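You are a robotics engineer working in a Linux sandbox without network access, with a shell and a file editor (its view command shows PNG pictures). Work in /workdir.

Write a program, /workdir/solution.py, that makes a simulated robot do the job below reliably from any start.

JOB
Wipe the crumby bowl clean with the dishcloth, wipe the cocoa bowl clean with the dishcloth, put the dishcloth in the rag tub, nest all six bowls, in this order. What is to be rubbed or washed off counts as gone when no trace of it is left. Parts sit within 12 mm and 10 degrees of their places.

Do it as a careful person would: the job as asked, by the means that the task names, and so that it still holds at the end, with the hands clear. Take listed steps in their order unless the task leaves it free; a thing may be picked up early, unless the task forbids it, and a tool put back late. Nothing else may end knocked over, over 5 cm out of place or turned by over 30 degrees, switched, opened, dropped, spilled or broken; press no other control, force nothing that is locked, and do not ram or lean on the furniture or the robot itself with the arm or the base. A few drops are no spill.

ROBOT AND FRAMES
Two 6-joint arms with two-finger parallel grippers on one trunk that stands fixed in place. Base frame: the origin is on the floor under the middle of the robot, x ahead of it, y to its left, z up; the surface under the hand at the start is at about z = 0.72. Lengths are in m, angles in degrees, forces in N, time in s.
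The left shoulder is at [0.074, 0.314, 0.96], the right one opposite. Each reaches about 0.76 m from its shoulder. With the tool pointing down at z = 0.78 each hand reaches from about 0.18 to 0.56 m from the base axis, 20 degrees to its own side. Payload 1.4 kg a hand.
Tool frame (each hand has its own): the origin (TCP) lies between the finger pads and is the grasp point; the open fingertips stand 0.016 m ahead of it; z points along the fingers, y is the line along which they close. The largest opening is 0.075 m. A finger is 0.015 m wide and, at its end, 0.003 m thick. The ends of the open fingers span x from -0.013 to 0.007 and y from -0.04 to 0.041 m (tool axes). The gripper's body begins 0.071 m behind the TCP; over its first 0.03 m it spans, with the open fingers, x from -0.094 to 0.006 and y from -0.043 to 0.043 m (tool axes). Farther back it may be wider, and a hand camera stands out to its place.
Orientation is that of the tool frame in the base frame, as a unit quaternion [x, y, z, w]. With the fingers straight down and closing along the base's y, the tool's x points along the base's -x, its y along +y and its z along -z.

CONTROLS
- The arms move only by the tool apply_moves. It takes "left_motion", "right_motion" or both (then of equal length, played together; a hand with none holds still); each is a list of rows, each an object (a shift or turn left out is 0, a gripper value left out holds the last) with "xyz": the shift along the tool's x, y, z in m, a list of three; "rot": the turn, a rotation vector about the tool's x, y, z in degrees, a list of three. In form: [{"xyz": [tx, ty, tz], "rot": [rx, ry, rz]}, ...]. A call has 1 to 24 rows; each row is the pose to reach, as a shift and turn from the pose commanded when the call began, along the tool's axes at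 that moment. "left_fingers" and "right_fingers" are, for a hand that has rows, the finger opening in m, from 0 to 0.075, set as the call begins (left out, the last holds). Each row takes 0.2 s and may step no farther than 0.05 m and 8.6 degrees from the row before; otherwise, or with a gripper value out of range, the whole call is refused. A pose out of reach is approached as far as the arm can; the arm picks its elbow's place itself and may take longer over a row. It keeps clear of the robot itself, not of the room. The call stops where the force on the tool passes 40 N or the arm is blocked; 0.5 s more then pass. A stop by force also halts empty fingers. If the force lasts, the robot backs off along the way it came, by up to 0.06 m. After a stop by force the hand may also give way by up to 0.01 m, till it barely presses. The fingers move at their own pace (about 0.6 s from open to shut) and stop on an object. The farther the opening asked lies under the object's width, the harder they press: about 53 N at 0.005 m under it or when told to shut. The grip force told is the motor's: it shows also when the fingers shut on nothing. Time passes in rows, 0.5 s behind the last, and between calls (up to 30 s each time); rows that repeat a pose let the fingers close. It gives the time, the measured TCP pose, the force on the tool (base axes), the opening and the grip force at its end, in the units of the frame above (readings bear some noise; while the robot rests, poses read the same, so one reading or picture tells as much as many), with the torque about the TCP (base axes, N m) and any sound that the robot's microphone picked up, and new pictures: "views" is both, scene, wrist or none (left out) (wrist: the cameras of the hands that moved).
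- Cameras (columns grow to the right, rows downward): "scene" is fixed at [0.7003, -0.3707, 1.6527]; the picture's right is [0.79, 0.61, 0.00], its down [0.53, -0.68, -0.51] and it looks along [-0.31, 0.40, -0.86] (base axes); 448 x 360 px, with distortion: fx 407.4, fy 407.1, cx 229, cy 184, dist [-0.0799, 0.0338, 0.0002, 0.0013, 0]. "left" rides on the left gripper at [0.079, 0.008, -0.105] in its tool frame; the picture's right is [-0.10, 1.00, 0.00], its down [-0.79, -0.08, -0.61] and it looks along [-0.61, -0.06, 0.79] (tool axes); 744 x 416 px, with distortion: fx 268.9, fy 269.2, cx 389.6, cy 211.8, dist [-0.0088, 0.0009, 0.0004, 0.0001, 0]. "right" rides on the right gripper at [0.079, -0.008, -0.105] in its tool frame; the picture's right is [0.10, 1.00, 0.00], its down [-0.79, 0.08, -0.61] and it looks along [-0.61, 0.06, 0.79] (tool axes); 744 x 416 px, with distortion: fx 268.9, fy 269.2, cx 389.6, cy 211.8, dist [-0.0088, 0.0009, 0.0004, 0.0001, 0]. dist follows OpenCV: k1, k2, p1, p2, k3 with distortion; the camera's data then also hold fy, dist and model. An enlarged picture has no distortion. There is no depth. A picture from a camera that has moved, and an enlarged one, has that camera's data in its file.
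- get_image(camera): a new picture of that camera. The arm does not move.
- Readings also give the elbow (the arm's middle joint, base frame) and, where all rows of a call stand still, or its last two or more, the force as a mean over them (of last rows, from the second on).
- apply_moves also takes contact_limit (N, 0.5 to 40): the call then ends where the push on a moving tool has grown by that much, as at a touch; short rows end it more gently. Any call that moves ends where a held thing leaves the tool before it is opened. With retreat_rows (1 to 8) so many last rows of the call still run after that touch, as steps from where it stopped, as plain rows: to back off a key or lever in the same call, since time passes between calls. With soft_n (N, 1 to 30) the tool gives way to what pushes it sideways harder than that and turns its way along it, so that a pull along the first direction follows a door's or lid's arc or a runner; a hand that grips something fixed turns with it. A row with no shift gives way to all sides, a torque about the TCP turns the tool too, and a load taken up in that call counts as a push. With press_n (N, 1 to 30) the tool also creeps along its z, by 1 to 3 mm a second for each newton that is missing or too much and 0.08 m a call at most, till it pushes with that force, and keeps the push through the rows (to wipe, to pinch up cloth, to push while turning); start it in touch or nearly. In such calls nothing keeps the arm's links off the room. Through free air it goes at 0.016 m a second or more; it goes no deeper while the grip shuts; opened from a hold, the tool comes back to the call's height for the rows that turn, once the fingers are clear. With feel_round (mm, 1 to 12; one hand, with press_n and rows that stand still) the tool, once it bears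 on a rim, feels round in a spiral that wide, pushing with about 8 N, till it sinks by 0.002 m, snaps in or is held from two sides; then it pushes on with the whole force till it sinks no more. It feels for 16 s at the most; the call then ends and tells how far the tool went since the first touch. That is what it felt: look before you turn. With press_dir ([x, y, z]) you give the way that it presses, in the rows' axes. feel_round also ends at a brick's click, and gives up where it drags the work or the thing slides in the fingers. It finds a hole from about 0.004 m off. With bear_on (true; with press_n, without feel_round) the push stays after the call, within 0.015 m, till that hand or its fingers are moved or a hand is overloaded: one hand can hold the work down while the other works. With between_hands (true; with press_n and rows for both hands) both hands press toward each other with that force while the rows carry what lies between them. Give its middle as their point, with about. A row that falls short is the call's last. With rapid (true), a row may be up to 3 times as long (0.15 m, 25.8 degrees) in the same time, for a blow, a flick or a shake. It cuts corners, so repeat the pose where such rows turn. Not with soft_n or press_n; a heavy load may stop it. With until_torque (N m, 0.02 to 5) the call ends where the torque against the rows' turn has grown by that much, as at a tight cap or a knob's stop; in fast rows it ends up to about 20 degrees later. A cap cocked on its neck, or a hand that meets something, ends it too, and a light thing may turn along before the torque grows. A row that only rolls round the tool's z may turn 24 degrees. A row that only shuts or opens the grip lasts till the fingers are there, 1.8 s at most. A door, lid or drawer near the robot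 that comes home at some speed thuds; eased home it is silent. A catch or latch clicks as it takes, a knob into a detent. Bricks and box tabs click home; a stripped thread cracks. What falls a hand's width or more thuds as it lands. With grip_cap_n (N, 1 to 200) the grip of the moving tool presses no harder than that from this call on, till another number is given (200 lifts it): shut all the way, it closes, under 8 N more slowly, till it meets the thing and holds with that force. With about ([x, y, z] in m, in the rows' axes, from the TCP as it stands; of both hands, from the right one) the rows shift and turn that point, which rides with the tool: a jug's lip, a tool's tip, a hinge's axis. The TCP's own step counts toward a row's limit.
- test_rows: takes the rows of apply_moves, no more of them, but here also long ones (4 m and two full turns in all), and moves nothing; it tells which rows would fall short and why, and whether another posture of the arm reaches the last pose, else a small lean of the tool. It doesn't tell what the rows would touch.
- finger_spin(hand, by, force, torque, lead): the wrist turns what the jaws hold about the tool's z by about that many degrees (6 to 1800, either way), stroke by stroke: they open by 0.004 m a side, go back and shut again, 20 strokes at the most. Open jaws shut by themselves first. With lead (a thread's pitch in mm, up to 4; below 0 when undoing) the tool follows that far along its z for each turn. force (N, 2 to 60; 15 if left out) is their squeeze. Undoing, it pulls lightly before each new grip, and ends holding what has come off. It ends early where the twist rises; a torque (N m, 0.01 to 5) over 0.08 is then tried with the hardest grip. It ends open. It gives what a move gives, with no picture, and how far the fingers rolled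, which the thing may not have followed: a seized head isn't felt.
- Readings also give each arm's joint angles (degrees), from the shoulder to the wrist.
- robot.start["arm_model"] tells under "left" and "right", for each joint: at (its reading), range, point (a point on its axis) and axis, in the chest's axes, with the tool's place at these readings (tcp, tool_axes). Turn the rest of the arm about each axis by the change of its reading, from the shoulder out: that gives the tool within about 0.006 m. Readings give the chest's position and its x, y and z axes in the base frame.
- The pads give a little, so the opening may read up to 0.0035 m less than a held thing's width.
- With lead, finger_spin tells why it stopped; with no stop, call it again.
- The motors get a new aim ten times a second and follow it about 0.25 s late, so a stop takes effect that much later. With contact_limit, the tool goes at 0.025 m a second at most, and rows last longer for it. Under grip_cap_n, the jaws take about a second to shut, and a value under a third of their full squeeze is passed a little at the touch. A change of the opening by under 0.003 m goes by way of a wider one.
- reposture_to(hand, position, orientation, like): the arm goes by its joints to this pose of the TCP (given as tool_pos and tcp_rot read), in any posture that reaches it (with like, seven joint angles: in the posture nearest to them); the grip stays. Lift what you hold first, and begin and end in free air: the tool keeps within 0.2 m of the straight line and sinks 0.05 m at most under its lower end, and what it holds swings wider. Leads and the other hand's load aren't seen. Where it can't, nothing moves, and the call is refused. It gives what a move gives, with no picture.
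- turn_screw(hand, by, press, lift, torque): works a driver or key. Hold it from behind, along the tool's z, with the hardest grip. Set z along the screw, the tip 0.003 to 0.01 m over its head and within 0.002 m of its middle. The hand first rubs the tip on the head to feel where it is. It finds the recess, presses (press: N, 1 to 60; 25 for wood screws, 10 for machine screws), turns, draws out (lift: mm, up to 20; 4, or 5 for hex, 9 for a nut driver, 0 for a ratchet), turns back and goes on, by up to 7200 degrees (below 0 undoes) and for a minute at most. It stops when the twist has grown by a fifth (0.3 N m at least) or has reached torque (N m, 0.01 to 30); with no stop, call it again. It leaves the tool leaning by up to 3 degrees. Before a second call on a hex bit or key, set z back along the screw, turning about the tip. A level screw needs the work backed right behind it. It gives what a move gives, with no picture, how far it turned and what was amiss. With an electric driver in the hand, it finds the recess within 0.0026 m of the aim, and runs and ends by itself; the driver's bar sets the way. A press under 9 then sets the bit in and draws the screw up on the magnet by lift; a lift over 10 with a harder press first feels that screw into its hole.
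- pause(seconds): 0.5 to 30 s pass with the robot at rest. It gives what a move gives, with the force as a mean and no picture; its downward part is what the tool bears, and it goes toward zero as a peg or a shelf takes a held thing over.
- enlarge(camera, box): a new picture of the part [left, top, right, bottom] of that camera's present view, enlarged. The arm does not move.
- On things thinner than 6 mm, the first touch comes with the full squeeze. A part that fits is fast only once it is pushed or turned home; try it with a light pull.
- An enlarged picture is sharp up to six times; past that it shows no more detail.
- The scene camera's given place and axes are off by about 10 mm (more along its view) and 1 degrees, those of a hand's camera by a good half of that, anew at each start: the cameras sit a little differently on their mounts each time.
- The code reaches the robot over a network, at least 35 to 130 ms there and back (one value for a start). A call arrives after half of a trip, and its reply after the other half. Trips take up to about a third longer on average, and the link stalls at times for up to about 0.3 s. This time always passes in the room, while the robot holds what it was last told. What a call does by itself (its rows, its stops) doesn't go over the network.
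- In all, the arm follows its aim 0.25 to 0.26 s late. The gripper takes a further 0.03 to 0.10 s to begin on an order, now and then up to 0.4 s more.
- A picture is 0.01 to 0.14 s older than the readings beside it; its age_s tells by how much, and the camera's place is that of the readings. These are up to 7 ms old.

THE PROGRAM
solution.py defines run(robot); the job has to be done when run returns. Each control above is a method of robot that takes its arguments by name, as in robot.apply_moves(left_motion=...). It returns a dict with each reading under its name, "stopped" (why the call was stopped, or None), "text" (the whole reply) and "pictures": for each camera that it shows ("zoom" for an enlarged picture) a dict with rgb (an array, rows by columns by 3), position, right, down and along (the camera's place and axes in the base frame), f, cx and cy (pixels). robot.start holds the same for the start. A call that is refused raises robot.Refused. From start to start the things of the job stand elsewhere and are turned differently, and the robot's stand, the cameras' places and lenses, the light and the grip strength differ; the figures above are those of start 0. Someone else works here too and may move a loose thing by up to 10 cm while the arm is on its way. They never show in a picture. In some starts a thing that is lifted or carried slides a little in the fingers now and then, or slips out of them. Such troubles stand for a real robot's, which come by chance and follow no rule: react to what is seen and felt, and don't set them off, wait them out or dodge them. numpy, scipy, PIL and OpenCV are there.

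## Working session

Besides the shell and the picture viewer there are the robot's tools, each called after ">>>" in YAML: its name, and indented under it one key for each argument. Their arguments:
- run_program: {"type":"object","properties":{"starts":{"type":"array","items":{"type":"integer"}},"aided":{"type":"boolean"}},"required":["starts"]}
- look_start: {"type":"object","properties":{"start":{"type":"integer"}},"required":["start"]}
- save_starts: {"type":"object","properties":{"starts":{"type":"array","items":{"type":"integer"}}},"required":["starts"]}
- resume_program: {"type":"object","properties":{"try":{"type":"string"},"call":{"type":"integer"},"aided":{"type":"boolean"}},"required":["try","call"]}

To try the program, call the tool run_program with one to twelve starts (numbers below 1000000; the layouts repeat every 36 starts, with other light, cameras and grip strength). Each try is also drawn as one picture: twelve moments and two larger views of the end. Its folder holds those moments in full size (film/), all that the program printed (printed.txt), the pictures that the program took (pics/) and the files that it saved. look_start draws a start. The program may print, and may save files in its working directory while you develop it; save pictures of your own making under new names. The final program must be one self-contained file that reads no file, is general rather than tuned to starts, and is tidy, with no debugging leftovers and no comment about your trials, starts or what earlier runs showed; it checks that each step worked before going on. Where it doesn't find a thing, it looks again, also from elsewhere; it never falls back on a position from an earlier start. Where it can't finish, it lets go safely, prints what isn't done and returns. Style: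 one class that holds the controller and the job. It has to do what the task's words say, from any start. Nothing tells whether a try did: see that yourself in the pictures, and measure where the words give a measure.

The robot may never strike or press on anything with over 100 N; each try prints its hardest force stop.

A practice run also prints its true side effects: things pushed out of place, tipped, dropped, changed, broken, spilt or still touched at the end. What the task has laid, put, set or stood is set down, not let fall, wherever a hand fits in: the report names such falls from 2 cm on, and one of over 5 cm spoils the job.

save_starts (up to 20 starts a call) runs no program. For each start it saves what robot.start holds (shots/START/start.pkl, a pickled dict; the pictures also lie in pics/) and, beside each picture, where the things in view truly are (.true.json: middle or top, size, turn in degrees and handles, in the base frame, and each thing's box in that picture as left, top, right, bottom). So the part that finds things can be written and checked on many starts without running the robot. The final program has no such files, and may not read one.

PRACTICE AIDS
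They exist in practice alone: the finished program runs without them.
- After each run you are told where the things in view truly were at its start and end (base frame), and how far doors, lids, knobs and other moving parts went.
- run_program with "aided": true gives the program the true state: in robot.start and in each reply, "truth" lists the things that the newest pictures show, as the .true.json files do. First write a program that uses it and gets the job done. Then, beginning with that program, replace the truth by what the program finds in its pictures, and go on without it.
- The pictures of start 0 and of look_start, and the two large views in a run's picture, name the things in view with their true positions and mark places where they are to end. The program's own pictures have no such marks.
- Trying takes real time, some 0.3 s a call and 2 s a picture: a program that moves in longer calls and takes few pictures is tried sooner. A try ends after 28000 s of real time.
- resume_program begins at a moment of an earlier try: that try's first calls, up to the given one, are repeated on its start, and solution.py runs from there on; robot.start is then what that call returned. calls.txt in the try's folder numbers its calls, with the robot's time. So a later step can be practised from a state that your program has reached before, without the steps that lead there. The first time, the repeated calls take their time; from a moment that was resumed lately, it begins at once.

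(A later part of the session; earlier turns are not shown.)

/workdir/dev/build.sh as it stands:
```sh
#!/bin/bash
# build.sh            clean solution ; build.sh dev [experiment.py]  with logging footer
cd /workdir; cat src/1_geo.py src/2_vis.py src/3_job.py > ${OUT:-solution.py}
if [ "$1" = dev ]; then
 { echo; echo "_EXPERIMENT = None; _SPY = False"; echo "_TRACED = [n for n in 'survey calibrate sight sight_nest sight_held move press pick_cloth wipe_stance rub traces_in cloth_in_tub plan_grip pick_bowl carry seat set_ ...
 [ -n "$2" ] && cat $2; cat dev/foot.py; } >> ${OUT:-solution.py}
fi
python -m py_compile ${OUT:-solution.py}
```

```bash
cd /workdir && sed -n 481,830p src/3_job.py
```

```text
        """Yaw and lean with which the hand gets all over the bowl's floor, or None."""
        outward = unit(level(self.place[name] - SHOULDER[hand]))
        offsets = [turn(UP * angle) @ outward * self.stroke_radius(name) for angle in np.arange(4) * np.pi / 2]
        now, options = self.pose(hand)[1], []
        for yaw in np.arctan2(outward[1], outward[0]) + np.radians(np.arange(-105, 106, 15)):
            for lean in np.radians((0, 7, 14, 20)):
                poses = [self.wipe_pose(hand, name, (yaw, lean), offset, 0.0) for offset in offsets]
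                poses.append(self.wipe_pose(hand, name, (yaw, lean), np.zeros(3), 0.11))
                cost = self.strain(hand, poses, 0.005, inside=[name])
                if cost < 10:
                    cost += 4 * lean + 0.3 * np.linalg.norm(turn_vector(now.T @ poses[-1][1]))
                    options.append((cost, (yaw, lean)))
        return min(options)[1] if options else None

    @staticmethod
    def stroke_radius(name):
        return RADIUS[name] * FLOOR_SHARE - 0.021

    def wipe(self, name):
        """Rubs the bowl's floor in circles till a close look shows no trace; false if a part stayed out of sight."""
        hand, stances, traces, rounds, rubbed = self.wiper, [], [], 0, True

        def hover():
            stances.append(self.wipe_stance(hand, name))
            return stances[-1] and self.wipe_pose(hand, name, stances[-1], np.zeros(3), 0.11)

        for _ in range(12):
            if not self.holding[hand]:
                self.pick_cloth(hand)
            if not self.hover_over(hand, name, hover):
                self.put_aside(hand)
                self.bring_within_reach(name)
                continue
            rubbed = self.holding[hand] and self.rub(hand, name, stances[-1], traces, wary=rubbed)
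            if rubbed:
                traces, all_seen = self.traces_in(name, rounds % 4)
                rounds += 1
                if not len(traces) and (all_seen or rounds > 2):
                    return all_seen
        raise RuntimeError(f"the {name} cannot be wiped clean")

    def rub(self, hand, name, stance, traces, wary):
        """One round of wiping from the hover, drawn towards the traces; false if it was not done.

        It is left undone if a last look shows the bowl elsewhere or, when wary, does not show it.
        """
        middle, expected = np.zeros(3), self.place[name]
        self.go(hand, self.wipe_pose(hand, name, stance, middle, 0.065))
        seen = self.sight(self.look(hand), name, seen=0.25)
        done = (seen or not wary) and apart(self.place[name], expected) < 0.02 and self.holding[hand]
        if done:
            self.go(hand, self.wipe_pose(hand, name, stance, middle, 0.008 + self.error[hand][0]), 0.02)
            done = self.press(hand, 5, [self.pose(hand)] * 4)
        bias = np.clip(0.25 * np.mean(traces, axis=0), -0.008, 0.008) if len(traces) else middle
        for sense in (1, -1):
            if done and self.holding[hand]:
                lift = self.pose(hand)[0][2] - self.wipe_pose(hand, name, stance, middle, 0.0)[0][2]
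                offsets = [min(1.0, row / 4, (24 - row) / 5)
                           * (bias + self.stroke_radius(name) * heading(sense * row * 0.7)) for row in range(1, 25)]
                done = self.press(hand, 5, [self.wipe_pose(hand, name, stance, offset, lift) for offset in offsets])
        hover = self.wipe_pose(hand, name, stance, middle, 0.11)
        self.go(hand, hover)
        self.settle(hand, hover, 0.012)
        return bool(done and self.holding[hand])

    def traces_in(self, name, rounds):
        """Where close looks find specks on the bowl's floor, and whether they saw all of it.

        The more rounds there were, the farther off it looks and the rather with the free hand.
        """
        looks = [(self.wiper, -0.8), (self.wiper, 0.8), (OTHER[self.wiper], 0.0)]
        reach, unseen = RADIUS[name] * (FLOOR_SHARE + 0.15), True
        while looks:
            plans = [self.outlook(hand, self.place[name] + UP * TABLE, 0.7 * RADIUS[name], 0.28 + 0.01 * rounds, aside)
                     for hand, aside in looks]
            index = int(np.argmin([cost + (1 - rounds) * (aside == 0) for (cost, _), (_, aside) in zip(plans, looks)]))
            (cost, pose), hand = plans[index], looks.pop(index)[0]
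            if cost >= 10:
                continue
            self.travel(hand, pose)
            view = self.look(hand)
            fit = self.sight(view, name)
            if fit is None:
                continue
            pixels = project(view, tilted(fit.centre - UP * HEIGHT[name] + reach * ring(16), fit.tilt, view.pivot))
            size = view.rgb.shape[1::-1]
            box = np.r_[pixels.min(0).clip(0, size), pixels.max(0).clip(0, size)].astype(int)
            if min(box[2:] - box[:2]) < 30:
                continue
            picture = self.robot.enlarge(camera=hand, box=box.tolist())["pictures"]["zoom"]
            traces, hidden = find_traces(self.view_of(hand, (picture, self.pose(hand), self.opening(hand))), name, fit)
            unseen = unseen & hidden
            if len(traces) or unseen.mean() < 0.02:
                return traces, True
        return [], False

    def tub_poses(self, hand):
        """Poses over and in the tub, the latter as deep as the hand fits."""
        place, now = self.place[TUB], self.pose(hand)[1]
        outward, options = unit(level(place - SHOULDER[hand])), []
        for yaw in np.arctan2(outward[1], outward[0]) + np.radians(np.arange(-105, 106, 15)):
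            for lean in np.radians((0, 10, 18, 26, 32, 38, 44)):
                rotation = pointing_down(yaw, lean, outward)
                for lift in (0.02, 0.032, 0.044, 0.056):
                    low = place + UP * (TABLE + lift) - FINGERTIP * rotation[:, 2] - outward * 0.006 * lean, rotation
                    high = shifted(low, UP * (0.135 - lift) - outward * 0.009 * lean)
                    cost = self.strain(hand, [low, high], 0.028, inside=[TUB])
                    sight_line = unit(place + UP * rim_height(TUB) - high[0] - rotation @ self.mount[hand])
                    cost += (2 * lean + 50 * lift + 0.3 * np.linalg.norm(turn_vector(now.T @ rotation))
                             + 6 * max(0.0, sight_line[2] + 0.7))
                    options.append((cost, len(options), high, low))
        cost, _, high, low = min(options)
        if cost > 17:
            raise RuntimeError("the rag tub is out of reach")
        return high, low

    def hoist_pose(self, hand, rotation):
        """A pose high over the tub, from which even the unfolded cloth hangs clear of the rim."""
        outward, options = unit(level(self.place[TUB] - SHOULDER[hand])), []
        for lift in (0.3, 0.26, 0.22, 0.18, 0.14):
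            for extra in np.radians((0, 10, 20, 30, 40)):
                leaning = turn(np.cross(outward, UP) * extra) @ rotation
                pose = self.place[TUB] + UP * (TABLE + lift) - FINGERTIP * leaning[:, 2], leaning
                options.append((self.strain(hand, [pose], 0.005) + 2 * extra - 25 * lift, len(options), pose))
        return min(options)[2]

    def stow_cloth(self):
        """Lowers the cloth onto the tub's floor; true once all of it is seen to be inside."""
        hand = self.wiper
        for _ in range(7):
            if not self.holding[hand]:
                if apart(self.place[CLOTH], self.place[TUB]) < RADIUS[TUB] and self.cloth_in_tub(hand):
                    return True
                self.pick_cloth(hand)
            self.hover_over(hand, TUB, lambda: self.tub_poses(hand)[0])
            expected, (high, low) = self.place[TUB], self.tub_poses(hand)
            if self.holding[hand]:
                top = self.hoist_pose(hand, high[1])
                self.move(hand, line(self.pose(hand), top) + [top] * 2 + line(top, high, 0.025))
                self.sight(self.look(hand), TUB)
            if self.holding[hand] and apart(self.place[TUB], expected) < 0.02:
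                self.go(hand, shifted(low, self.place[TUB] - expected + UP * self.error[hand][0]), 0.02,
                        touching=True)
                self.let_go(hand, 0.028)
                self.go(hand, high, 0.03)
                if self.cloth_in_tub(hand):
                    return True
        raise RuntimeError("the dishcloth cannot be put in the rag tub")

    def let_go(self, hand, opening):
        self.grip(hand, opening)
        self.holding[hand] = None

    def cloth_in_tub(self, hand):
        """True if the cloth shows inside the tub's rim and nowhere round it."""
        for afresh in (False, True):
            view = self.look_at(hand, TUB, 0.02, 0.075, distance=0.25, afresh=afresh)
            fit = self.sight(view, TUB)
            if fit:
                mouth = np.zeros_like(view.clear)
                cv2.fillConvexPoly(mouth, project(view, fit.rim).astype(np.int32), 1)
                around = cv2.dilate(mouth, np.ones((61, 61))) - cv2.dilate(mouth, np.ones((7, 7)))
                red = cloth_mask(view)
                if (red * mouth).sum() > 0.04 * mouth.sum() and (red * around).sum() < 0.01 * mouth.sum():
                    return True
        return False

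    # ------------------------------------------------------------ the bowls

    def on_table(self, name, spot):
        low, high = self.table
        margin = 0.4 * RADIUS[name] * np.array([1.0, 1.0, 0.0])
        return spot[0] > PLATFORM_FRONT + 0.06 and (low + margin <= spot).all() and (spot <= high - margin).all()

    def free_spots(self, name, gap=0.018, movable=()):
        """Spots among the things where this one could stand, each with the movable things in its way."""
        low, high = self.table
        spots = []
        for x in np.arange(low[0], high[0], 0.01):
            for y in np.arange(low[1], high[1], 0.01):
                spot = np.array([x, y, 0.0])
                blockers = [other for other, place in self.place.items()
                            if other != name and apart(spot, place) < RADIUS[name] + RADIUS[other] + gap]
                if all(other in movable for other in blockers) and self.on_table(name, spot):
                    spots.append((spot, blockers))
        return spots

    def elbow_room(self, name, spot):
        return min(apart(spot, place) - RADIUS[name] - RADIUS[other]
                   for other, place in self.place.items() if other != name)

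    def bring_within_reach(self, name):
        """If the wiping hand cannot get at the bowl, moves it closer, and first what stands in the way."""
        for _ in range(8):
            if apart(self.known(name), SHOULDER[self.wiper]) > 0.56:
                self.look_round(name)
            if apart(self.place[name], SHOULDER[self.wiper]) < 0.605 and self.wipe_stance(self.wiper, name):
                return
            move = self.next_move(name, 0.018) or self.next_move(name, 0.008)
            if move is None:
                break
            self.transfer(*move)
        raise RuntimeError(f"the {name} cannot be brought within reach of the cloth")

    def next_move(self, name, gap):
        """The bowl to move, and where to, for the named one to get near the wiping hand; None if there is no room."""
        here, movable = self.place[name], [other for other in BOWLS[2:] if other in self.place]
        spots = [(spot, blockers) for spot, blockers in self.free_spots(name, gap, movable)
                 if 0.28 < apart(spot, SHOULDER[self.wiper]) < 0.585 and spot[0] > 0.27 and apart(spot, here) > 0.02]
        rooms = {other: [aside for aside, _ in self.free_spots(other, gap)
                         if min(apart(aside, shoulder) for shoulder in SHOULDER.values()) < 0.6] for other in movable}
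        for spot, blockers in sorted(spots, key=lambda option: apart(option[0], here) + 0.15 * len(option[1])):
            if not blockers:
                return name, spot
            left = [[aside for aside in rooms[other] if apart(aside, spot) > RADIUS[name] + RADIUS[other] + 2 * gap]
                    for other in blockers]
            if all(left):
                other = blockers[0]
                return other, min(left[0], key=lambda aside: apart(aside, self.place[other])
                                  - 6 * min(0.035, self.elbow_room(other, aside)))
        return None

    def look_round(self, name):
        """Takes the places of a bowl and its neighbours from one picture."""
        for _ in range(3):
            view = self.look_at(self.nearest_hand(name), name, 0.03, distance=0.33)
            if self.sight(view, name):
                return self.sight_neighbours(view, name)
            self.search(name)

    def plan_grip(self, name, goal):
        """The hand, azimuth, side and lean for a grip on the rim that also suits the goal, or None."""
        centre, azimuths, options = self.known(name) + UP * rim_height(name), np.radians(np.arange(0, 360, 15)), []
        at_goal = self.nest if apart(goal, self.place[CRUMBY]) < 0.03 else ()
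        for hand in SHOULDER:
            if max(apart(SHOULDER[hand], centre), apart(SHOULDER[hand], goal)) > 0.82:
                continue
            for side in (1, -1):
                ends = []
                for azimuth in azimuths:
                    pose = rim_grip(name, goal + UP * rim_height(name), azimuth, side, FLARE[name])
                    ends.append((self.strain(hand, [pose, shifted(pose, 0.095 * UP)], 0.014, ignore=(name, *at_goal)),
                                 posture(hand, pose).angles[5]))
                for lean, azimuth in product(FLARE[name] + np.radians((0, 7, 14, 20, 27, 34)), azimuths):
                    pose = rim_grip(name, centre, azimuth, side, lean)
                    roll = posture(hand, pose).angles[5]
                    costs = (self.strain(hand, [pose, shifted(pose, 0.085 * UP), self.grip_hover(pose)],
                                         self.grip_opening(name), care=5, ignore=(name,)),
                             min(end + 0.25 * abs(roll - end_roll) for end, end_roll in ends))
                    dislike = sum(1.5 + 1.5 * (failed[3] == lean) for failed in self.failed_grips
                                  if failed[:2] == (name, hand) and np.cos(failed[2] - azimuth) > 0.8)
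                    if max(costs) < 11.5:
                        options.append((sum(costs) + 6 * (max(costs) >= 10) + 9 * lean + dislike
                                        + 0.5 * apart(SHOULDER[hand], centre), hand, azimuth, side, lean))
        return min(options)[1:] if options else None

    @staticmethod
    def grip_opening(name):
        return 0.032 if name == TINY else 0.038

    @staticmethod
    def grip_hover(pose):
        return shifted(backed(pose, 0.055), 0.05 * UP)

    def pick_bowl(self, name, hand, azimuth, side, lean):
        """Takes the bowl by its rim and lifts it clear; false if it has to be tried again."""
        centre, attempt = self.place[name] + UP * rim_height(name), (name, hand, azimuth, lean)
        grip = rim_grip(name, centre, azimuth, side, lean)
        self.travel(hand, self.grip_hover(grip), self.grip_opening(name))
        for stage, leeway in ((0.04, 0.04), (0.0, 0.014)):
            fit = self.sight(self.look(hand), name)
            if fit is None or apart(fit.centre, centre) > leeway:
                self.go(hand, self.grip_hover(grip))
                if fit is None:
                    self.failed_grips.append(attempt)
                    self.relocate(hand, name)
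                return False
            centre = fit.centre
            position, rotation = rim_grip(name, centre, azimuth, side, lean)
            grip = position, turn([*fit.tilt, 0.0]).T @ rotation
            self.go(hand, backed(grip, stage), 0.025 if stage else 0.012)
        if self.pose(hand)[0][2] > grip[0][2] + 0.009:
            self.failed_grips.append(attempt)
            self.go(hand, self.grip_hover(grip), 0.025)
            self.look_round(name)
            return False
        self.settle(hand, grip)
        self.grip(hand, 0.0)
        grasp = np.array([PAD_MIDDLE, 0.0, FINGERTIP + 2 * BEAD - BITE[name], -side * FLARE[name], 0.0])
        self.holding[hand] = name
        self.load = SimpleNamespace(name=name, grasp=grasp, width=self.opening(hand), droop=0.0)
        away = sum(unit(level(centre - place)) * np.clip(RADIUS[name] + RADIUS[other] + 0.01 - apart(centre, place),
                                                         0.0, 0.015)
                   for other, place in self.place.items() if other not in (name, CLOTH) and not self.nested(other))
        clear = shifted(self.pose(hand), away + 0.004 * UP)
        self.move(hand, line(self.pose(hand), clear, 0.01) + line(clear, shifted(clear, 0.021 * UP), 0.01))
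        if self.holding[hand]:
            self.sight_held(hand, self.look(hand))
        if self.secure(hand):
            return True
        self.failed_grips.append(attempt)
        self.put_aside(hand)
        return False

    @property
    def in_hand(self):
        """Rim centre and upward axis of the held bowl in the tool frame."""
        centre, axes = held_bowl(self.load.name, self.load.grasp)
        return centre, axes[:, 2]

    def held_centre(self, hand):
        position, rotation = self.pose(hand)
        return position + rotation @ self.in_hand[0]

    def sight_held(self, hand, view):
        """Measures how the bowl sits in the fingers, and hides it in the view.

        A narrower opening tells that it has slid, and is then looked for farther off.
        """
        load, (position, rotation) = self.load, self.pose(hand)
        slid = self.opening(hand) < load.width - 0.0005
        fit = find_held(view, (position, rotation), load.name, np.r_[PAD_MIDDLE, 0.0, load.grasp[2:]], 1 + 2 * slid)
        if fit.score > 0.45 and abs(abs(fit.state[3]) - FLARE[load.name]) < 0.3 and fit.state[2] < 0.009:
            load.grasp, load.width = fit.state, self.opening(hand)
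        centre, axes = held_bowl(load.name, load.grasp)
        body = [ring(24) * RADIUS[load.name] * share - UP * HEIGHT[load.name] * depth
                for share, depth in ((1.0, 0.0), (0.82, 0.55), (FLOOR_SHARE + 0.04, 1.0))]
        hide(view, position + (centre + np.vstack(body) @ axes.T) @ rotation.T, margin=3)

    def secure(self, hand):
        """True if the bowl is still firmly held; one that may have swung down is reckoned to hang by its rim."""
        load = self.load
        if self.holding[hand] and self.opening(hand) < load.width - 0.0005:
            self.sight_held(hand, self.look(hand))
        if self.opening(hand) < max(0.0032, load.width - 0.0012):
            load.droop, load.grasp[2] = 1.8 * RADIUS[load.name] - HEIGHT[load.name], 0.008
        return bool(self.holding[hand]) and not load.droop

    def holding_pose(self, rotation, centre):
        """The pose nearest this rotation that holds the bowl level with its rim's centre here."""
        rotation = turn(righting(rotation @ self.in_hand[1])) @ rotation
        return centre - rotation @ self.in_hand[0], rotation

    def carrying_height(self, hand, start, end):
        """The rim's height at which the held bowl safely clears what stands along this way."""
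        name, way = self.load.name, [start + (end - start) * t for t in np.linspace(0, 1, 12)]
        beneath = [HEIGHT[other] for other, place in self.place.items() if other != name
                   and min(apart(point, place) for point in way) < RADIUS[name] + RADIUS[other] + 0.012]
        return rim_height(name) + self.error[hand][0] + max(beneath, default=0.0) + self.load.droop + 0.028
```

```bash
cd /workdir && sed -n 831,1105p src/3_job.py
```

```text
    def carry(self, hand, goal, among):
        """Carries the held bowl, no higher than needed, to above the goal; false if it did not get there."""
        name, here = self.load.name, self.held_centre(hand)
        height = UP * self.carrying_height(hand, here, goal)
        lifted = level(here) + height
        lifted[0] = max(lifted[0], min(PLATFORM_FRONT + RADIUS[name] + 0.02, lifted[0] + 0.025))
        start = shifted(self.pose(hand), lifted - here)
        upright, options = righting(start[1] @ self.in_hand[1]), []
        for yaw in np.radians(np.arange(-195, 196, 15)):
            count = int(max(apart(here, goal) / 0.03, abs(yaw) / 0.11, np.linalg.norm(upright) / 0.06)) + 2
            shares = np.arange(1, count + 1) / count
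            rotations = [turn(UP * yaw * t) @ turn(upright * t) @ start[1] for t in shares]
            path = [(lifted + (goal + height - lifted) * t - rotation @ self.in_hand[0], rotation)
                    for t, rotation in zip(shares, rotations)]
            seat = self.holding_pose(rotations[-1], goal + UP * rim_height(name))
            cost = (1.5 * self.strain(hand, [seat, path[-1], backed(seat, 0.05)], 0.014, ignore=among)
                    + 0.5 * self.strain(hand, path[::2], 0.006, ignore=among) + 0.2 * abs(yaw))
            options.append((cost, yaw, path))
        return self.move(hand, line(self.pose(hand), start, 0.02) + min(options)[2])

    def transfer(self, name, spot=None):
        """Moves a bowl to a spot on the table or, without one, into the nest; true if it was set down there."""
        plan = self.plan_grip(name, self.place[CRUMBY] if spot is None else spot)
        if plan is None:
            self.hand_over(name, spot)
        if plan is None or not self.pick_bowl(name, *plan):
            return False
        hand = plan[0]
        for _ in range(6):
            arrived = self.carry(hand, *((self.place[CRUMBY], self.nest) if spot is None else (spot, ())))
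            if arrived and self.secure(hand):
                if spot is not None:
                    self.stand(hand, spot)
                if spot is not None or self.seat(hand):
                    return True
            if not self.secure(hand):
                break
        self.put_aside(hand)
        return False

    def hand_over(self, name, goal):
        """Moves a bowl that neither hand can take all the way to a spot that both reach."""
        spot = min((spot for spot, _ in self.free_spots(name) if spot[0] > 0.28), default=self.place[name],
                   key=lambda spot: max(0.55, *(apart(spot, shoulder) for shoulder in SHOULDER.values()))
                   - 2 * min(0.04, self.elbow_room(name, spot)))
        if apart(spot, self.place[name]) < 0.03 or (goal is not None and apart(spot, goal) < 0.03):
            raise RuntimeError(f"the {name} is out of reach")
        self.transfer(name, spot)

    def find_nest_beside(self, hand):
        """With a bowl held over the nest, steps aside till it no longer hides the nest; a fit or None."""
        name, start, here = self.load.name, self.pose(hand), self.held_centre(hand)
        inward, tries = unit(level(here - start[0])), []
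        for shift in (0.0, 0.025, 0.05, 0.075, 0.1):
            for rise in (0.0, 0.04, 0.08):
                lift = max(rise, self.carrying_height(hand, here, here + inward * shift) - here[2])
                pose = shifted(start, inward * shift + UP * lift)
                hidden = max(0.0, RADIUS[name] - shift - rise * np.tan(FLARE[name]))
                tries.append((self.strain(hand, [pose], 0.006) + 40 * hidden + 12 * rise + 4 * shift, len(tries), pose))
        poses = [min(tries)[2]] + [shifted(start, 0.05 * UP + 0.1 * turn(UP * angle) @ inward)
                                   for angle in (np.pi / 2, np.pi, -np.pi / 2)]
        for pose in poses:
            if self.strain(hand, [pose], 0.006) < 10:
                high = shifted(self.pose(hand), UP * min(0.02, max(0.0, pose[0][2] - self.pose(hand)[0][2])))
                self.move(hand, line(self.pose(hand), high) + line(high, pose, 0.03))
                if not self.secure(hand):
                    break
                view = self.look(hand)
                self.sight_held(hand, view)
                fit = self.sight_nest(view, self.nest)
                if fit:
                    return fit
        return None

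    def seat_pose(self, hand, nest):
        """The pose that sets the held bowl in the innermost one, tipped and shifted to leave the finger room."""
        name = self.load.name
        error = turn([*nest.tilt, 0.0])
        _, rotation = self.holding_pose(error @ self.pose(hand)[1], nest.centre)
        inward, tip = unit(level(rotation @ self.in_hand[0])), 0.05
        rotation = turn(np.cross(UP, inward) * tip) @ rotation
        centre = nest.centre + self.nest_seat(name) + INSET[name] * inward + UP * tip * FLOOR_SHARE * RADIUS[name]
        return centre - rotation @ self.in_hand[0], error.T @ rotation

    def nest_seat(self, name):
        """Where a bowl's rim belongs in the nest: halfway between the middles of the outermost and the next."""
        rank = BOWLS.index(name)
        return 0.5 * level(self.nest[BOWLS[rank - 1]]) + UP * (HEIGHT[name] - HEIGHT[CRUMBY] + rank * SHEET)

    def seat(self, hand):
        """Lowers the held bowl into the nest, steering by the rims; false if the nest is not below it."""
        expected = self.place[CRUMBY]
        first = nest = self.find_nest_beside(hand)
        if nest is None or apart(nest.centre, expected) > 0.025:
            return False
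        hover = HEIGHT[self.load.name] + 0.02
        for gap in (hover, 0.028, 0.012):
            seat = self.seat_pose(hand, nest)
            now, above = self.pose(hand), shifted(seat, UP * gap)
            over = shifted(above, UP * max(0.0, now[0][2] - above[0][2]) * (gap == hover))
            arrived = self.move(hand, line(now, over, 0.03 if gap == hover else 0.012) + line(over, above, 0.02))
            if not self.secure(hand):
                return False
            view = self.look(hand)
            self.sight_held(hand, view)
            guess = np.r_[nest.centre, nest.tilt]
            fit = fit_rims(view, self.rims_of(self.nest), guess, guess, np.array([4, 4, 2, 8, 8]) / 1000, 0.005)
            if not arrived or (fit.seen > 0.15 and fit.score < 0.5 * min(0.5, fit.seen / 0.6)):
                self.go(hand, shifted(seat, UP * hover), 0.02)
                return False
            if fit.seen > 0.2 and apart(fit.centre, first.centre) < 0.009:
                nest = fit
        self.set_down(hand, self.seat_pose(hand, nest))
        return True

    def stand(self, hand, spot):
        """Sets the held bowl on the table; one that hangs by its rim is laid back as it comes down."""
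        seat = self.holding_pose(self.pose(hand)[1], spot + UP * (rim_height(self.load.name) + self.error[hand][0]))
        if self.load.droop:
            self.go(hand, shifted(seat, UP * self.load.droop + 0.4 * level(spot - seat[0])), 0.02)
        self.set_down(hand, seat)

    def set_down(self, hand, seat):
        """Lowers the held bowl till it bears, opens just enough and draws out along its wall."""
        self.go(hand, shifted(seat, 0.005 * UP), 0.012)
        self.settle(hand, shifted(seat, 0.005 * UP), 0.008)
        for _ in range(6):
            before = self.pose(hand)[0][2]
            self.go(hand, (np.r_[seat[0][:2], before - 0.004], seat[1]), 0.003, touching=True)
            if not self.holding[hand] or (before - self.pose(hand)[0][2] < 0.002 and before < seat[0][2] + 0.008):
                break
        rest = self.pose(hand)[0]
        self.let_go(hand, self.opening(hand) + 0.009)
        self.lead[hand] = np.clip(self.lead[hand], -self.lag[hand], self.lag[hand])
        loose = rest + 0.006 * UP, self.pose(hand)[1]
        self.go(hand, backed(loose, 0.003), 0.004)
        begun, clear = backed(loose, 0.011), backed(loose, BITE[self.load.name] + 0.004)
        way_out = line(begun, clear, 0.007) + line(clear, shifted(clear, 0.04 * UP), 0.02)
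        if not self.move(hand, line(self.pose(hand), begun, 0.007) + way_out):
            self.go(hand, way_out[-1], 0.02)

    def put_aside(self, hand):
        """Sets a bowl on the nearest free spot of the table, the cloth out of the way, and lifts the hand clear."""
        name = self.holding[hand]
        if name is None:
            self.go(hand, shifted(self.pose(hand), 0.05 * UP))
            return
        here = self.place[name]
        near = SHOULDER[hand] if name == CLOTH else here
        spots = [spot for spot, _ in self.free_spots(name) or self.free_spots(name, 0.0)
                 if 0.26 < apart(spot, SHOULDER[hand]) < 0.6]
        spot = min(spots, key=lambda spot: apart(spot, near) - 3 * min(0.04, self.elbow_room(name, spot)), default=here)
        if name != CLOTH and self.elbow_room(name, here) > 0 and self.on_table(TINY, here):
            spot = here
        if name == CLOTH:
            rotation = self.pinch_rotation(hand, spot, 0.0, None)[1]
            self.travel(hand, (spot + UP * (TABLE + 0.15), rotation))
            self.go(hand, (spot + UP * (TABLE + 0.028), rotation), 0.03)
            self.let_go(hand, 0.05)
            self.go(hand, (spot + UP * (TABLE + 0.13), rotation))
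            return
        for _ in range(3):
            if not self.holding[hand] or apart(spot, self.place[name]) < 0.005 or self.carry(hand, spot, ()):
                break
        self.stand(hand, spot) if self.holding[hand] else self.put_aside(hand)

    def read_nest(self, view, name):
        """Measures where each rim lies in the nest; true, and the bowl is counted in, if its own is among them."""
        nest = {**self.nest, name: self.nest_seat(name)}
        whole = self.sight_nest(view, nest)
        if whole is None:
            return False
        for span in (0.013, 0.005):
            fits = {other: find_rims(view, lone_rim(other), whole.centre + offset, span, (0.0015, 0.003),
                                     np.r_[0.0, whole.tilt], 2)[0] for other, offset in nest.items()}
            if fits[name].score < 0.5:
                fits[name] = find_rims(view, lone_rim(name), whole.centre + nest[name], 0.025, (0.008, 0.1),
                                       np.r_[0.0, whole.tilt])[0]
            if min(fits[name].score, fits[CRUMBY].score + 0.15) < 0.5:
                return False
            for other, fit in fits.items():
                if fit.score > 0.5:
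                    nest[other] = level(fit.rim.mean(axis=0) - fits[CRUMBY].rim.mean(axis=0)) + UP * nest[other][2]
            guess = np.r_[fits[CRUMBY].centre, whole.tilt]
            whole = fit_rims(view, self.rims_of(nest), guess, guess, np.array([10, 10, 6, 40, 40]) / 1000, 0.004)
        self.nest = nest
        for other in nest:
            self.note(other, whole.centre)
        return True

    def off_centre(self, name):
        """How far a nested bowl is from the middle of the outermost or of the next one."""
        return max(apart(self.nest[name], self.nest[other]) for other in (CRUMBY, BOWLS[BOWLS.index(name) - 1]))

    def nudge(self, name, seat):
        """Lowers the shut fingers into the innermost bowl and opens them till one has pushed it to this seat."""
        expected, flare, options = self.place[name], FLARE[name], []
        way, opening = unit(level(seat - self.nest[name])), min(0.075, 2 * apart(seat, self.nest[name]) + 0.014)
        wall = seat + way * (RADIUS[name] - 3.5 * BEAD) - 0.012 * (UP + np.tan(flare) * way)
        for hand, side, lean in product(SHOULDER, (1, -1), np.radians((0, 8, 16, 24, 32))):
            outward = unit(level(expected - SHOULDER[hand]))
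            rotation = pointing_down(np.arctan2(way[1], way[0]) - side * np.pi / 2, lean, outward)
            tip = np.array([-0.003, side * (opening / 2 + 0.003), FINGERTIP])
            pose = expected + UP * rim_height(CRUMBY) + wall - rotation @ tip, rotation
            cost = self.strain(hand, [pose, shifted(pose, 0.075 * UP)], 0.0, inside=self.nest) + 4 * lean
            options.append((cost + 2 * apart(self.pose(hand)[0], expected), len(options), hand, tip, pose))
        cost, _, hand, tip, pose = min(options)
        if cost > 12:
            return
        self.travel(hand, shifted(pose, 0.075 * UP), 0.0)
        nest = self.sight_nest(self.look(hand), self.nest)
        if nest is None or apart(nest.centre, expected) > 0.035:
            return
        error, normal = turn([*nest.tilt, 0.0]), np.cos(flare) * way - np.sin(flare) * UP
        pose = nest.centre + wall - pose[1] @ tip, error.T @ pose[1]
        above = shifted(pose, 0.035 * UP)
        if self.move(hand, line(self.pose(hand), above) + line(above, pose, 0.012)):
            self.settle(hand, pose, 0.005)
            position, rotation = self.pose(hand)
            gap = (nest.centre + wall - position - error @ rotation @ tip) @ normal
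            opening += 2 * gap / abs(error @ rotation[:, 1] @ normal)
            self.grip(hand, float(np.clip(opening, 0.004, min(0.075, 1.4 * RADIUS[name]))))
            self.grip(hand, 0.0)
        self.go(hand, shifted(self.pose(hand), 0.08 * UP), 0.025)

    def make_room(self):
        """Slides the outermost bowl, while it is empty, away from one that could hardly be gripped beside it."""
        for name in BOWLS[2:] * 2:
            here, centre = self.place[CRUMBY], self.known(name) + UP * rim_height(name)
            if apart(here, centre) > RADIUS[CRUMBY] + RADIUS[name] + 0.06:
                continue
            plan, others = self.plan_grip(name, here), [other for other in self.place if other != CRUMBY]
            if plan is None or self.clearance(plan[0], rim_grip(name, centre, *plan[1:]), self.grip_opening(name),
                                              ignore=others) < 0.018:
                shift = max((0.03 * turn(UP * angle) @ unit(level(here - centre)) for angle in (0.0, -0.6, 0.6)),
                            key=lambda shift: self.elbow_room(CRUMBY, here + shift))
                if self.elbow_room(CRUMBY, here + shift) > 0.02 and self.on_table(CRUMBY, here + shift):
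                    self.nudge(CRUMBY, shift)
                    self.look_round(CRUMBY)

    def sits_in_nest(self, name):
        """Looks into the nest, and nudges the bowl till it sits in the middle; false if it is not in there."""
        misses = nudges = 0
        while misses < 3:
            hand = min(SHOULDER, key=lambda hand: apart(self.pose(hand)[0], self.place[CRUMBY]))
            view = self.look_at(hand, CRUMBY, 0.0, 0.075, distance=0.27 + 0.02 * misses, afresh=misses > 0)
            if not self.read_nest(view, name):
                misses += 1
                if misses == 2 and not self.sight_nest(view, self.nest):
                    self.search(CRUMBY)
            elif self.off_centre(name) < 0.0065 + 0.0007 * nudges or nudges == 4:
                self.sight_neighbours(view, CRUMBY)
                return True
            else:
                self.nudge(name, self.nest_seat(name))
                nudges += 1
        if name not in self.nest:
            self.search(name)
        return name in self.nest

    def nest_bowls(self):
        """Puts each bowl into the next larger one; true if all are then seen to sit in the middle."""
        self.make_room()
        for name in BOWLS[1:]:
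            for _ in range(8):
                seated = self.transfer(name)
                if (seated or apart(self.place[name], self.place[CRUMBY]) < RADIUS[CRUMBY]) and self.sits_in_nest(name):
                    break
            else:
                raise RuntimeError(f"the {name} does not sit in the nest")
        return max(self.off_centre(name) for name in BOWLS[1:]) < 0.012


def run(robot):
    BowlJob(robot).run()
```

```bash
cd /workdir && dev/build.sh && tail -5 solution.py && grep -c "" solution.py && awk 'length>120' solution.py | wc -l && ls runs | tail -14 && cat dev/zall.py | head -50 && S=200 OMP_NUM_THREADS=1 python dev/zall.py runs/025_* | tail -5
```

```text
        return max(self.off_centre(name) for name in BOWLS[1:]) < 0.012


def run(robot):
    BowlJob(robot).run()
1640
0
023_start161
024_start17
025_start152
025_start156
025_start157
025_start161
025_start162
025_start163
025_start164
025_start165
025_start166
025_start167
025_start168
025_start169
"""all zoom pictures of runs, raw + residue map: zall.py RUN..."""
import sys,glob,os,json; import numpy as np, cv2
tiles=[]
for run in sys.argv[1:]:
    fs=sorted(glob.glob(f'runs/{run}/pics/*zoom*.png'))
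    for f in fs:
        im=cv2.imread(f)[...,::-1].astype(np.float32); c=np.log(im+10); w=c[...,0]-c[...,2]
        hp=cv2.GaussianBlur(w,(0,0),2)-cv2.GaussianBlur(w,(0,0),12); g=c.mean(2); lp=cv2.GaussianBlur(g,(0,0),2)-cv2.GaussianBlur(g,(0,0),8)
        base=np.clip(128+lp*500,0,255); out=np.dstack([np.clip(base+hp*2500,0,255),base,np.clip(base-hp*2500,0,255)]); out[im.min(2)>=251]=(0,160,0)
        s=int(os.environ.get('S',250)); t=[cv2.resize(x.astype(np.uint8),(s,s*3//4),interpolation=cv2.INTER_AREA) for x in (im,out)]
        t=np.vstack(t).copy(); cv2.putText(t,f"{run.split('start')[1]} #{os.path.basename(f).split('_')[0]}",(3,14),0,0.5,(255,255,0),1); tiles.append(t)
c=1500//tiles[0].shape[1]; n=len(tiles); tiles+=[tiles[0]*0]*(-len(tiles)%c)
cv2.imwrite('dev/a.png',np.vstack([np.hstack(tiles[i:i+c]) for i in range(0,len(tiles),c)])[...,::-1]); print(n)Traceback (most recent call last):
  File "/workdir/dev/zall.py", line 12, in <module>
    c=1500//tiles[0].shape[1]; n=len(tiles); tiles+=[tiles[0]*0]*(-len(tiles)%c)
            ~~~~~^^^
IndexError: list index out of range
```

```bash
cd /workdir && S=185 OMP_NUM_THREADS=1 python dev/zall.py $(ls runs | grep ^025_) | tail -5
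```

```text
35
```

View /workdir/dev/a.png

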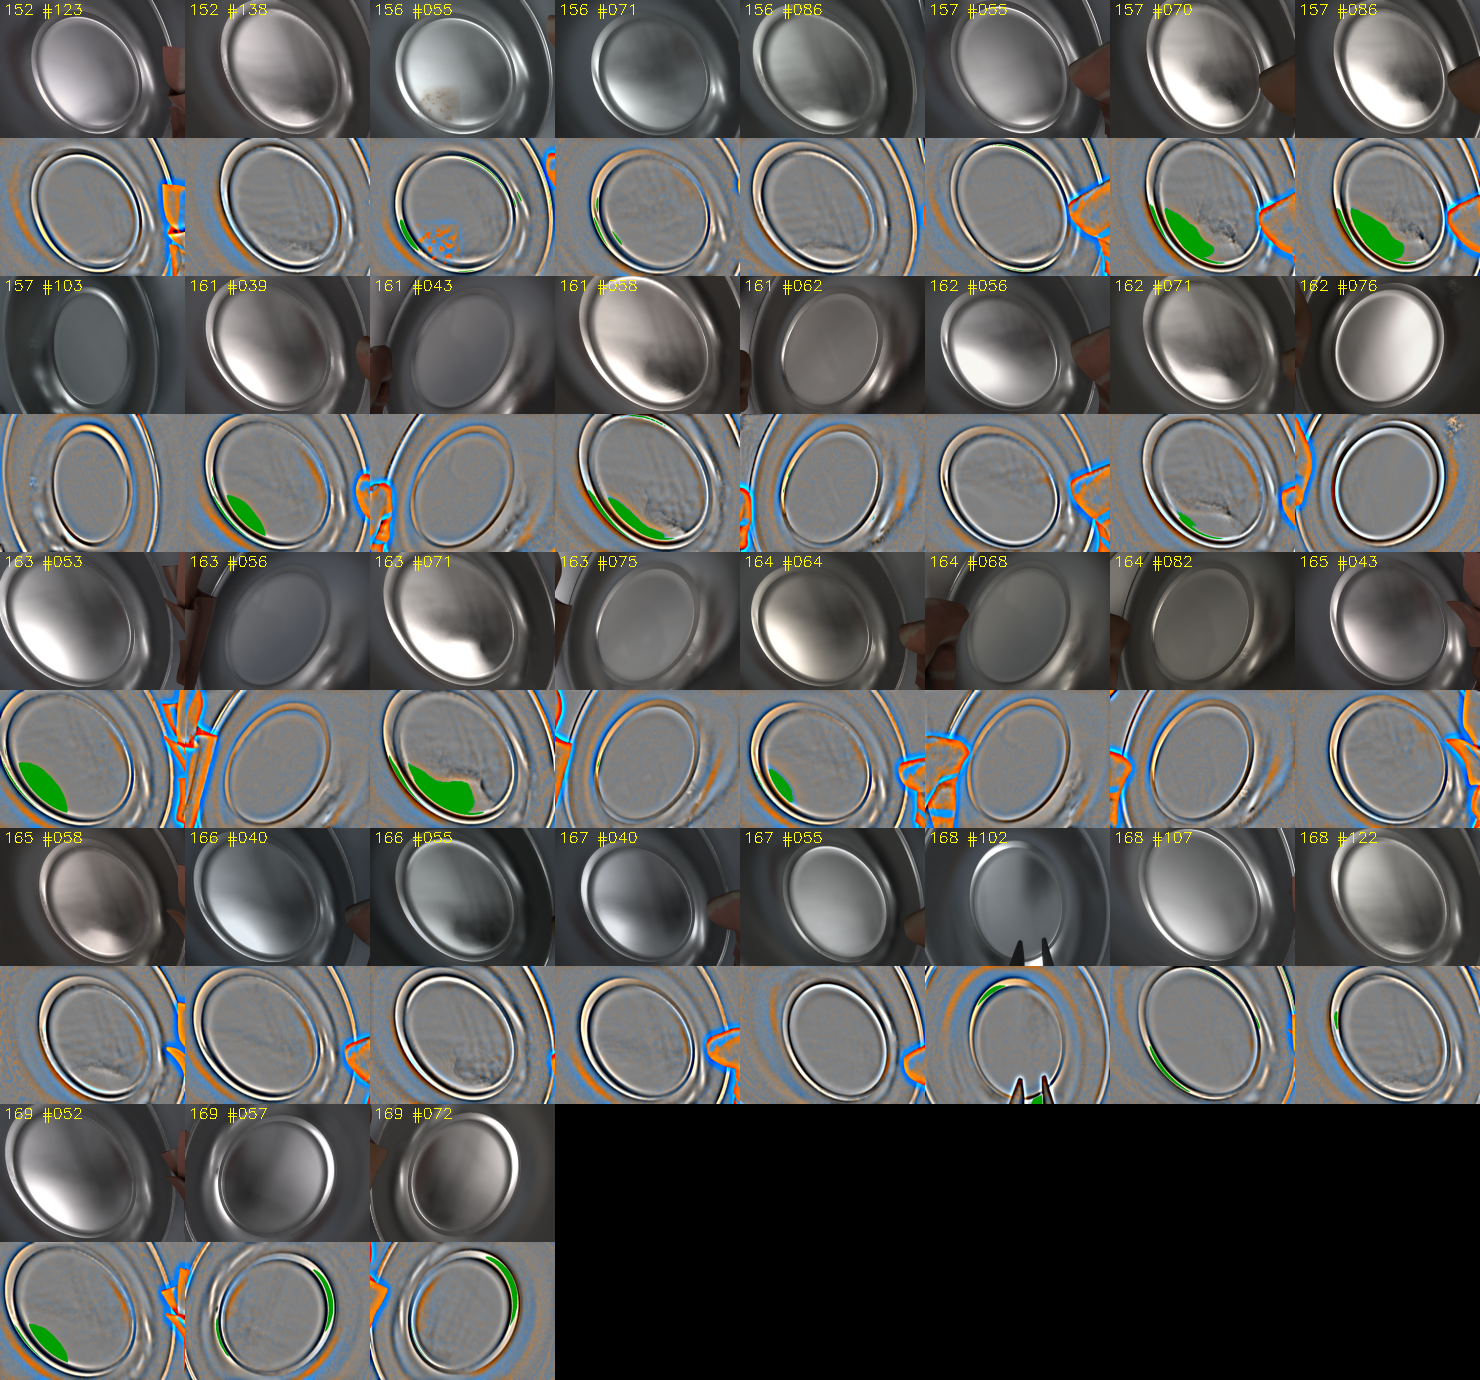

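```bash
cd /workdir && python - <<'E'
import cv2,glob,numpy as np
fs=[glob.glob('runs/025_start162/pics/076*zoom*.png')[0],glob.glob('runs/025_start162/pics/071*zoom*.png')[0],glob.glob('runs/025_start157/pics/103*zoom*.png')[0],glob.glob('runs/025_start164/pics/082*zoom*.png')[0]]
ims=[cv2.resize((255*(cv2.imread(f)/255.)**0.6).astype(np.uint8),(700,560)) for f in fs]
cv2.imwrite('dev/a.png',np.vstack([np.hstack(ims[:2]),np.hstack(ims[2:])]))
E
```

```text
(no output)
```

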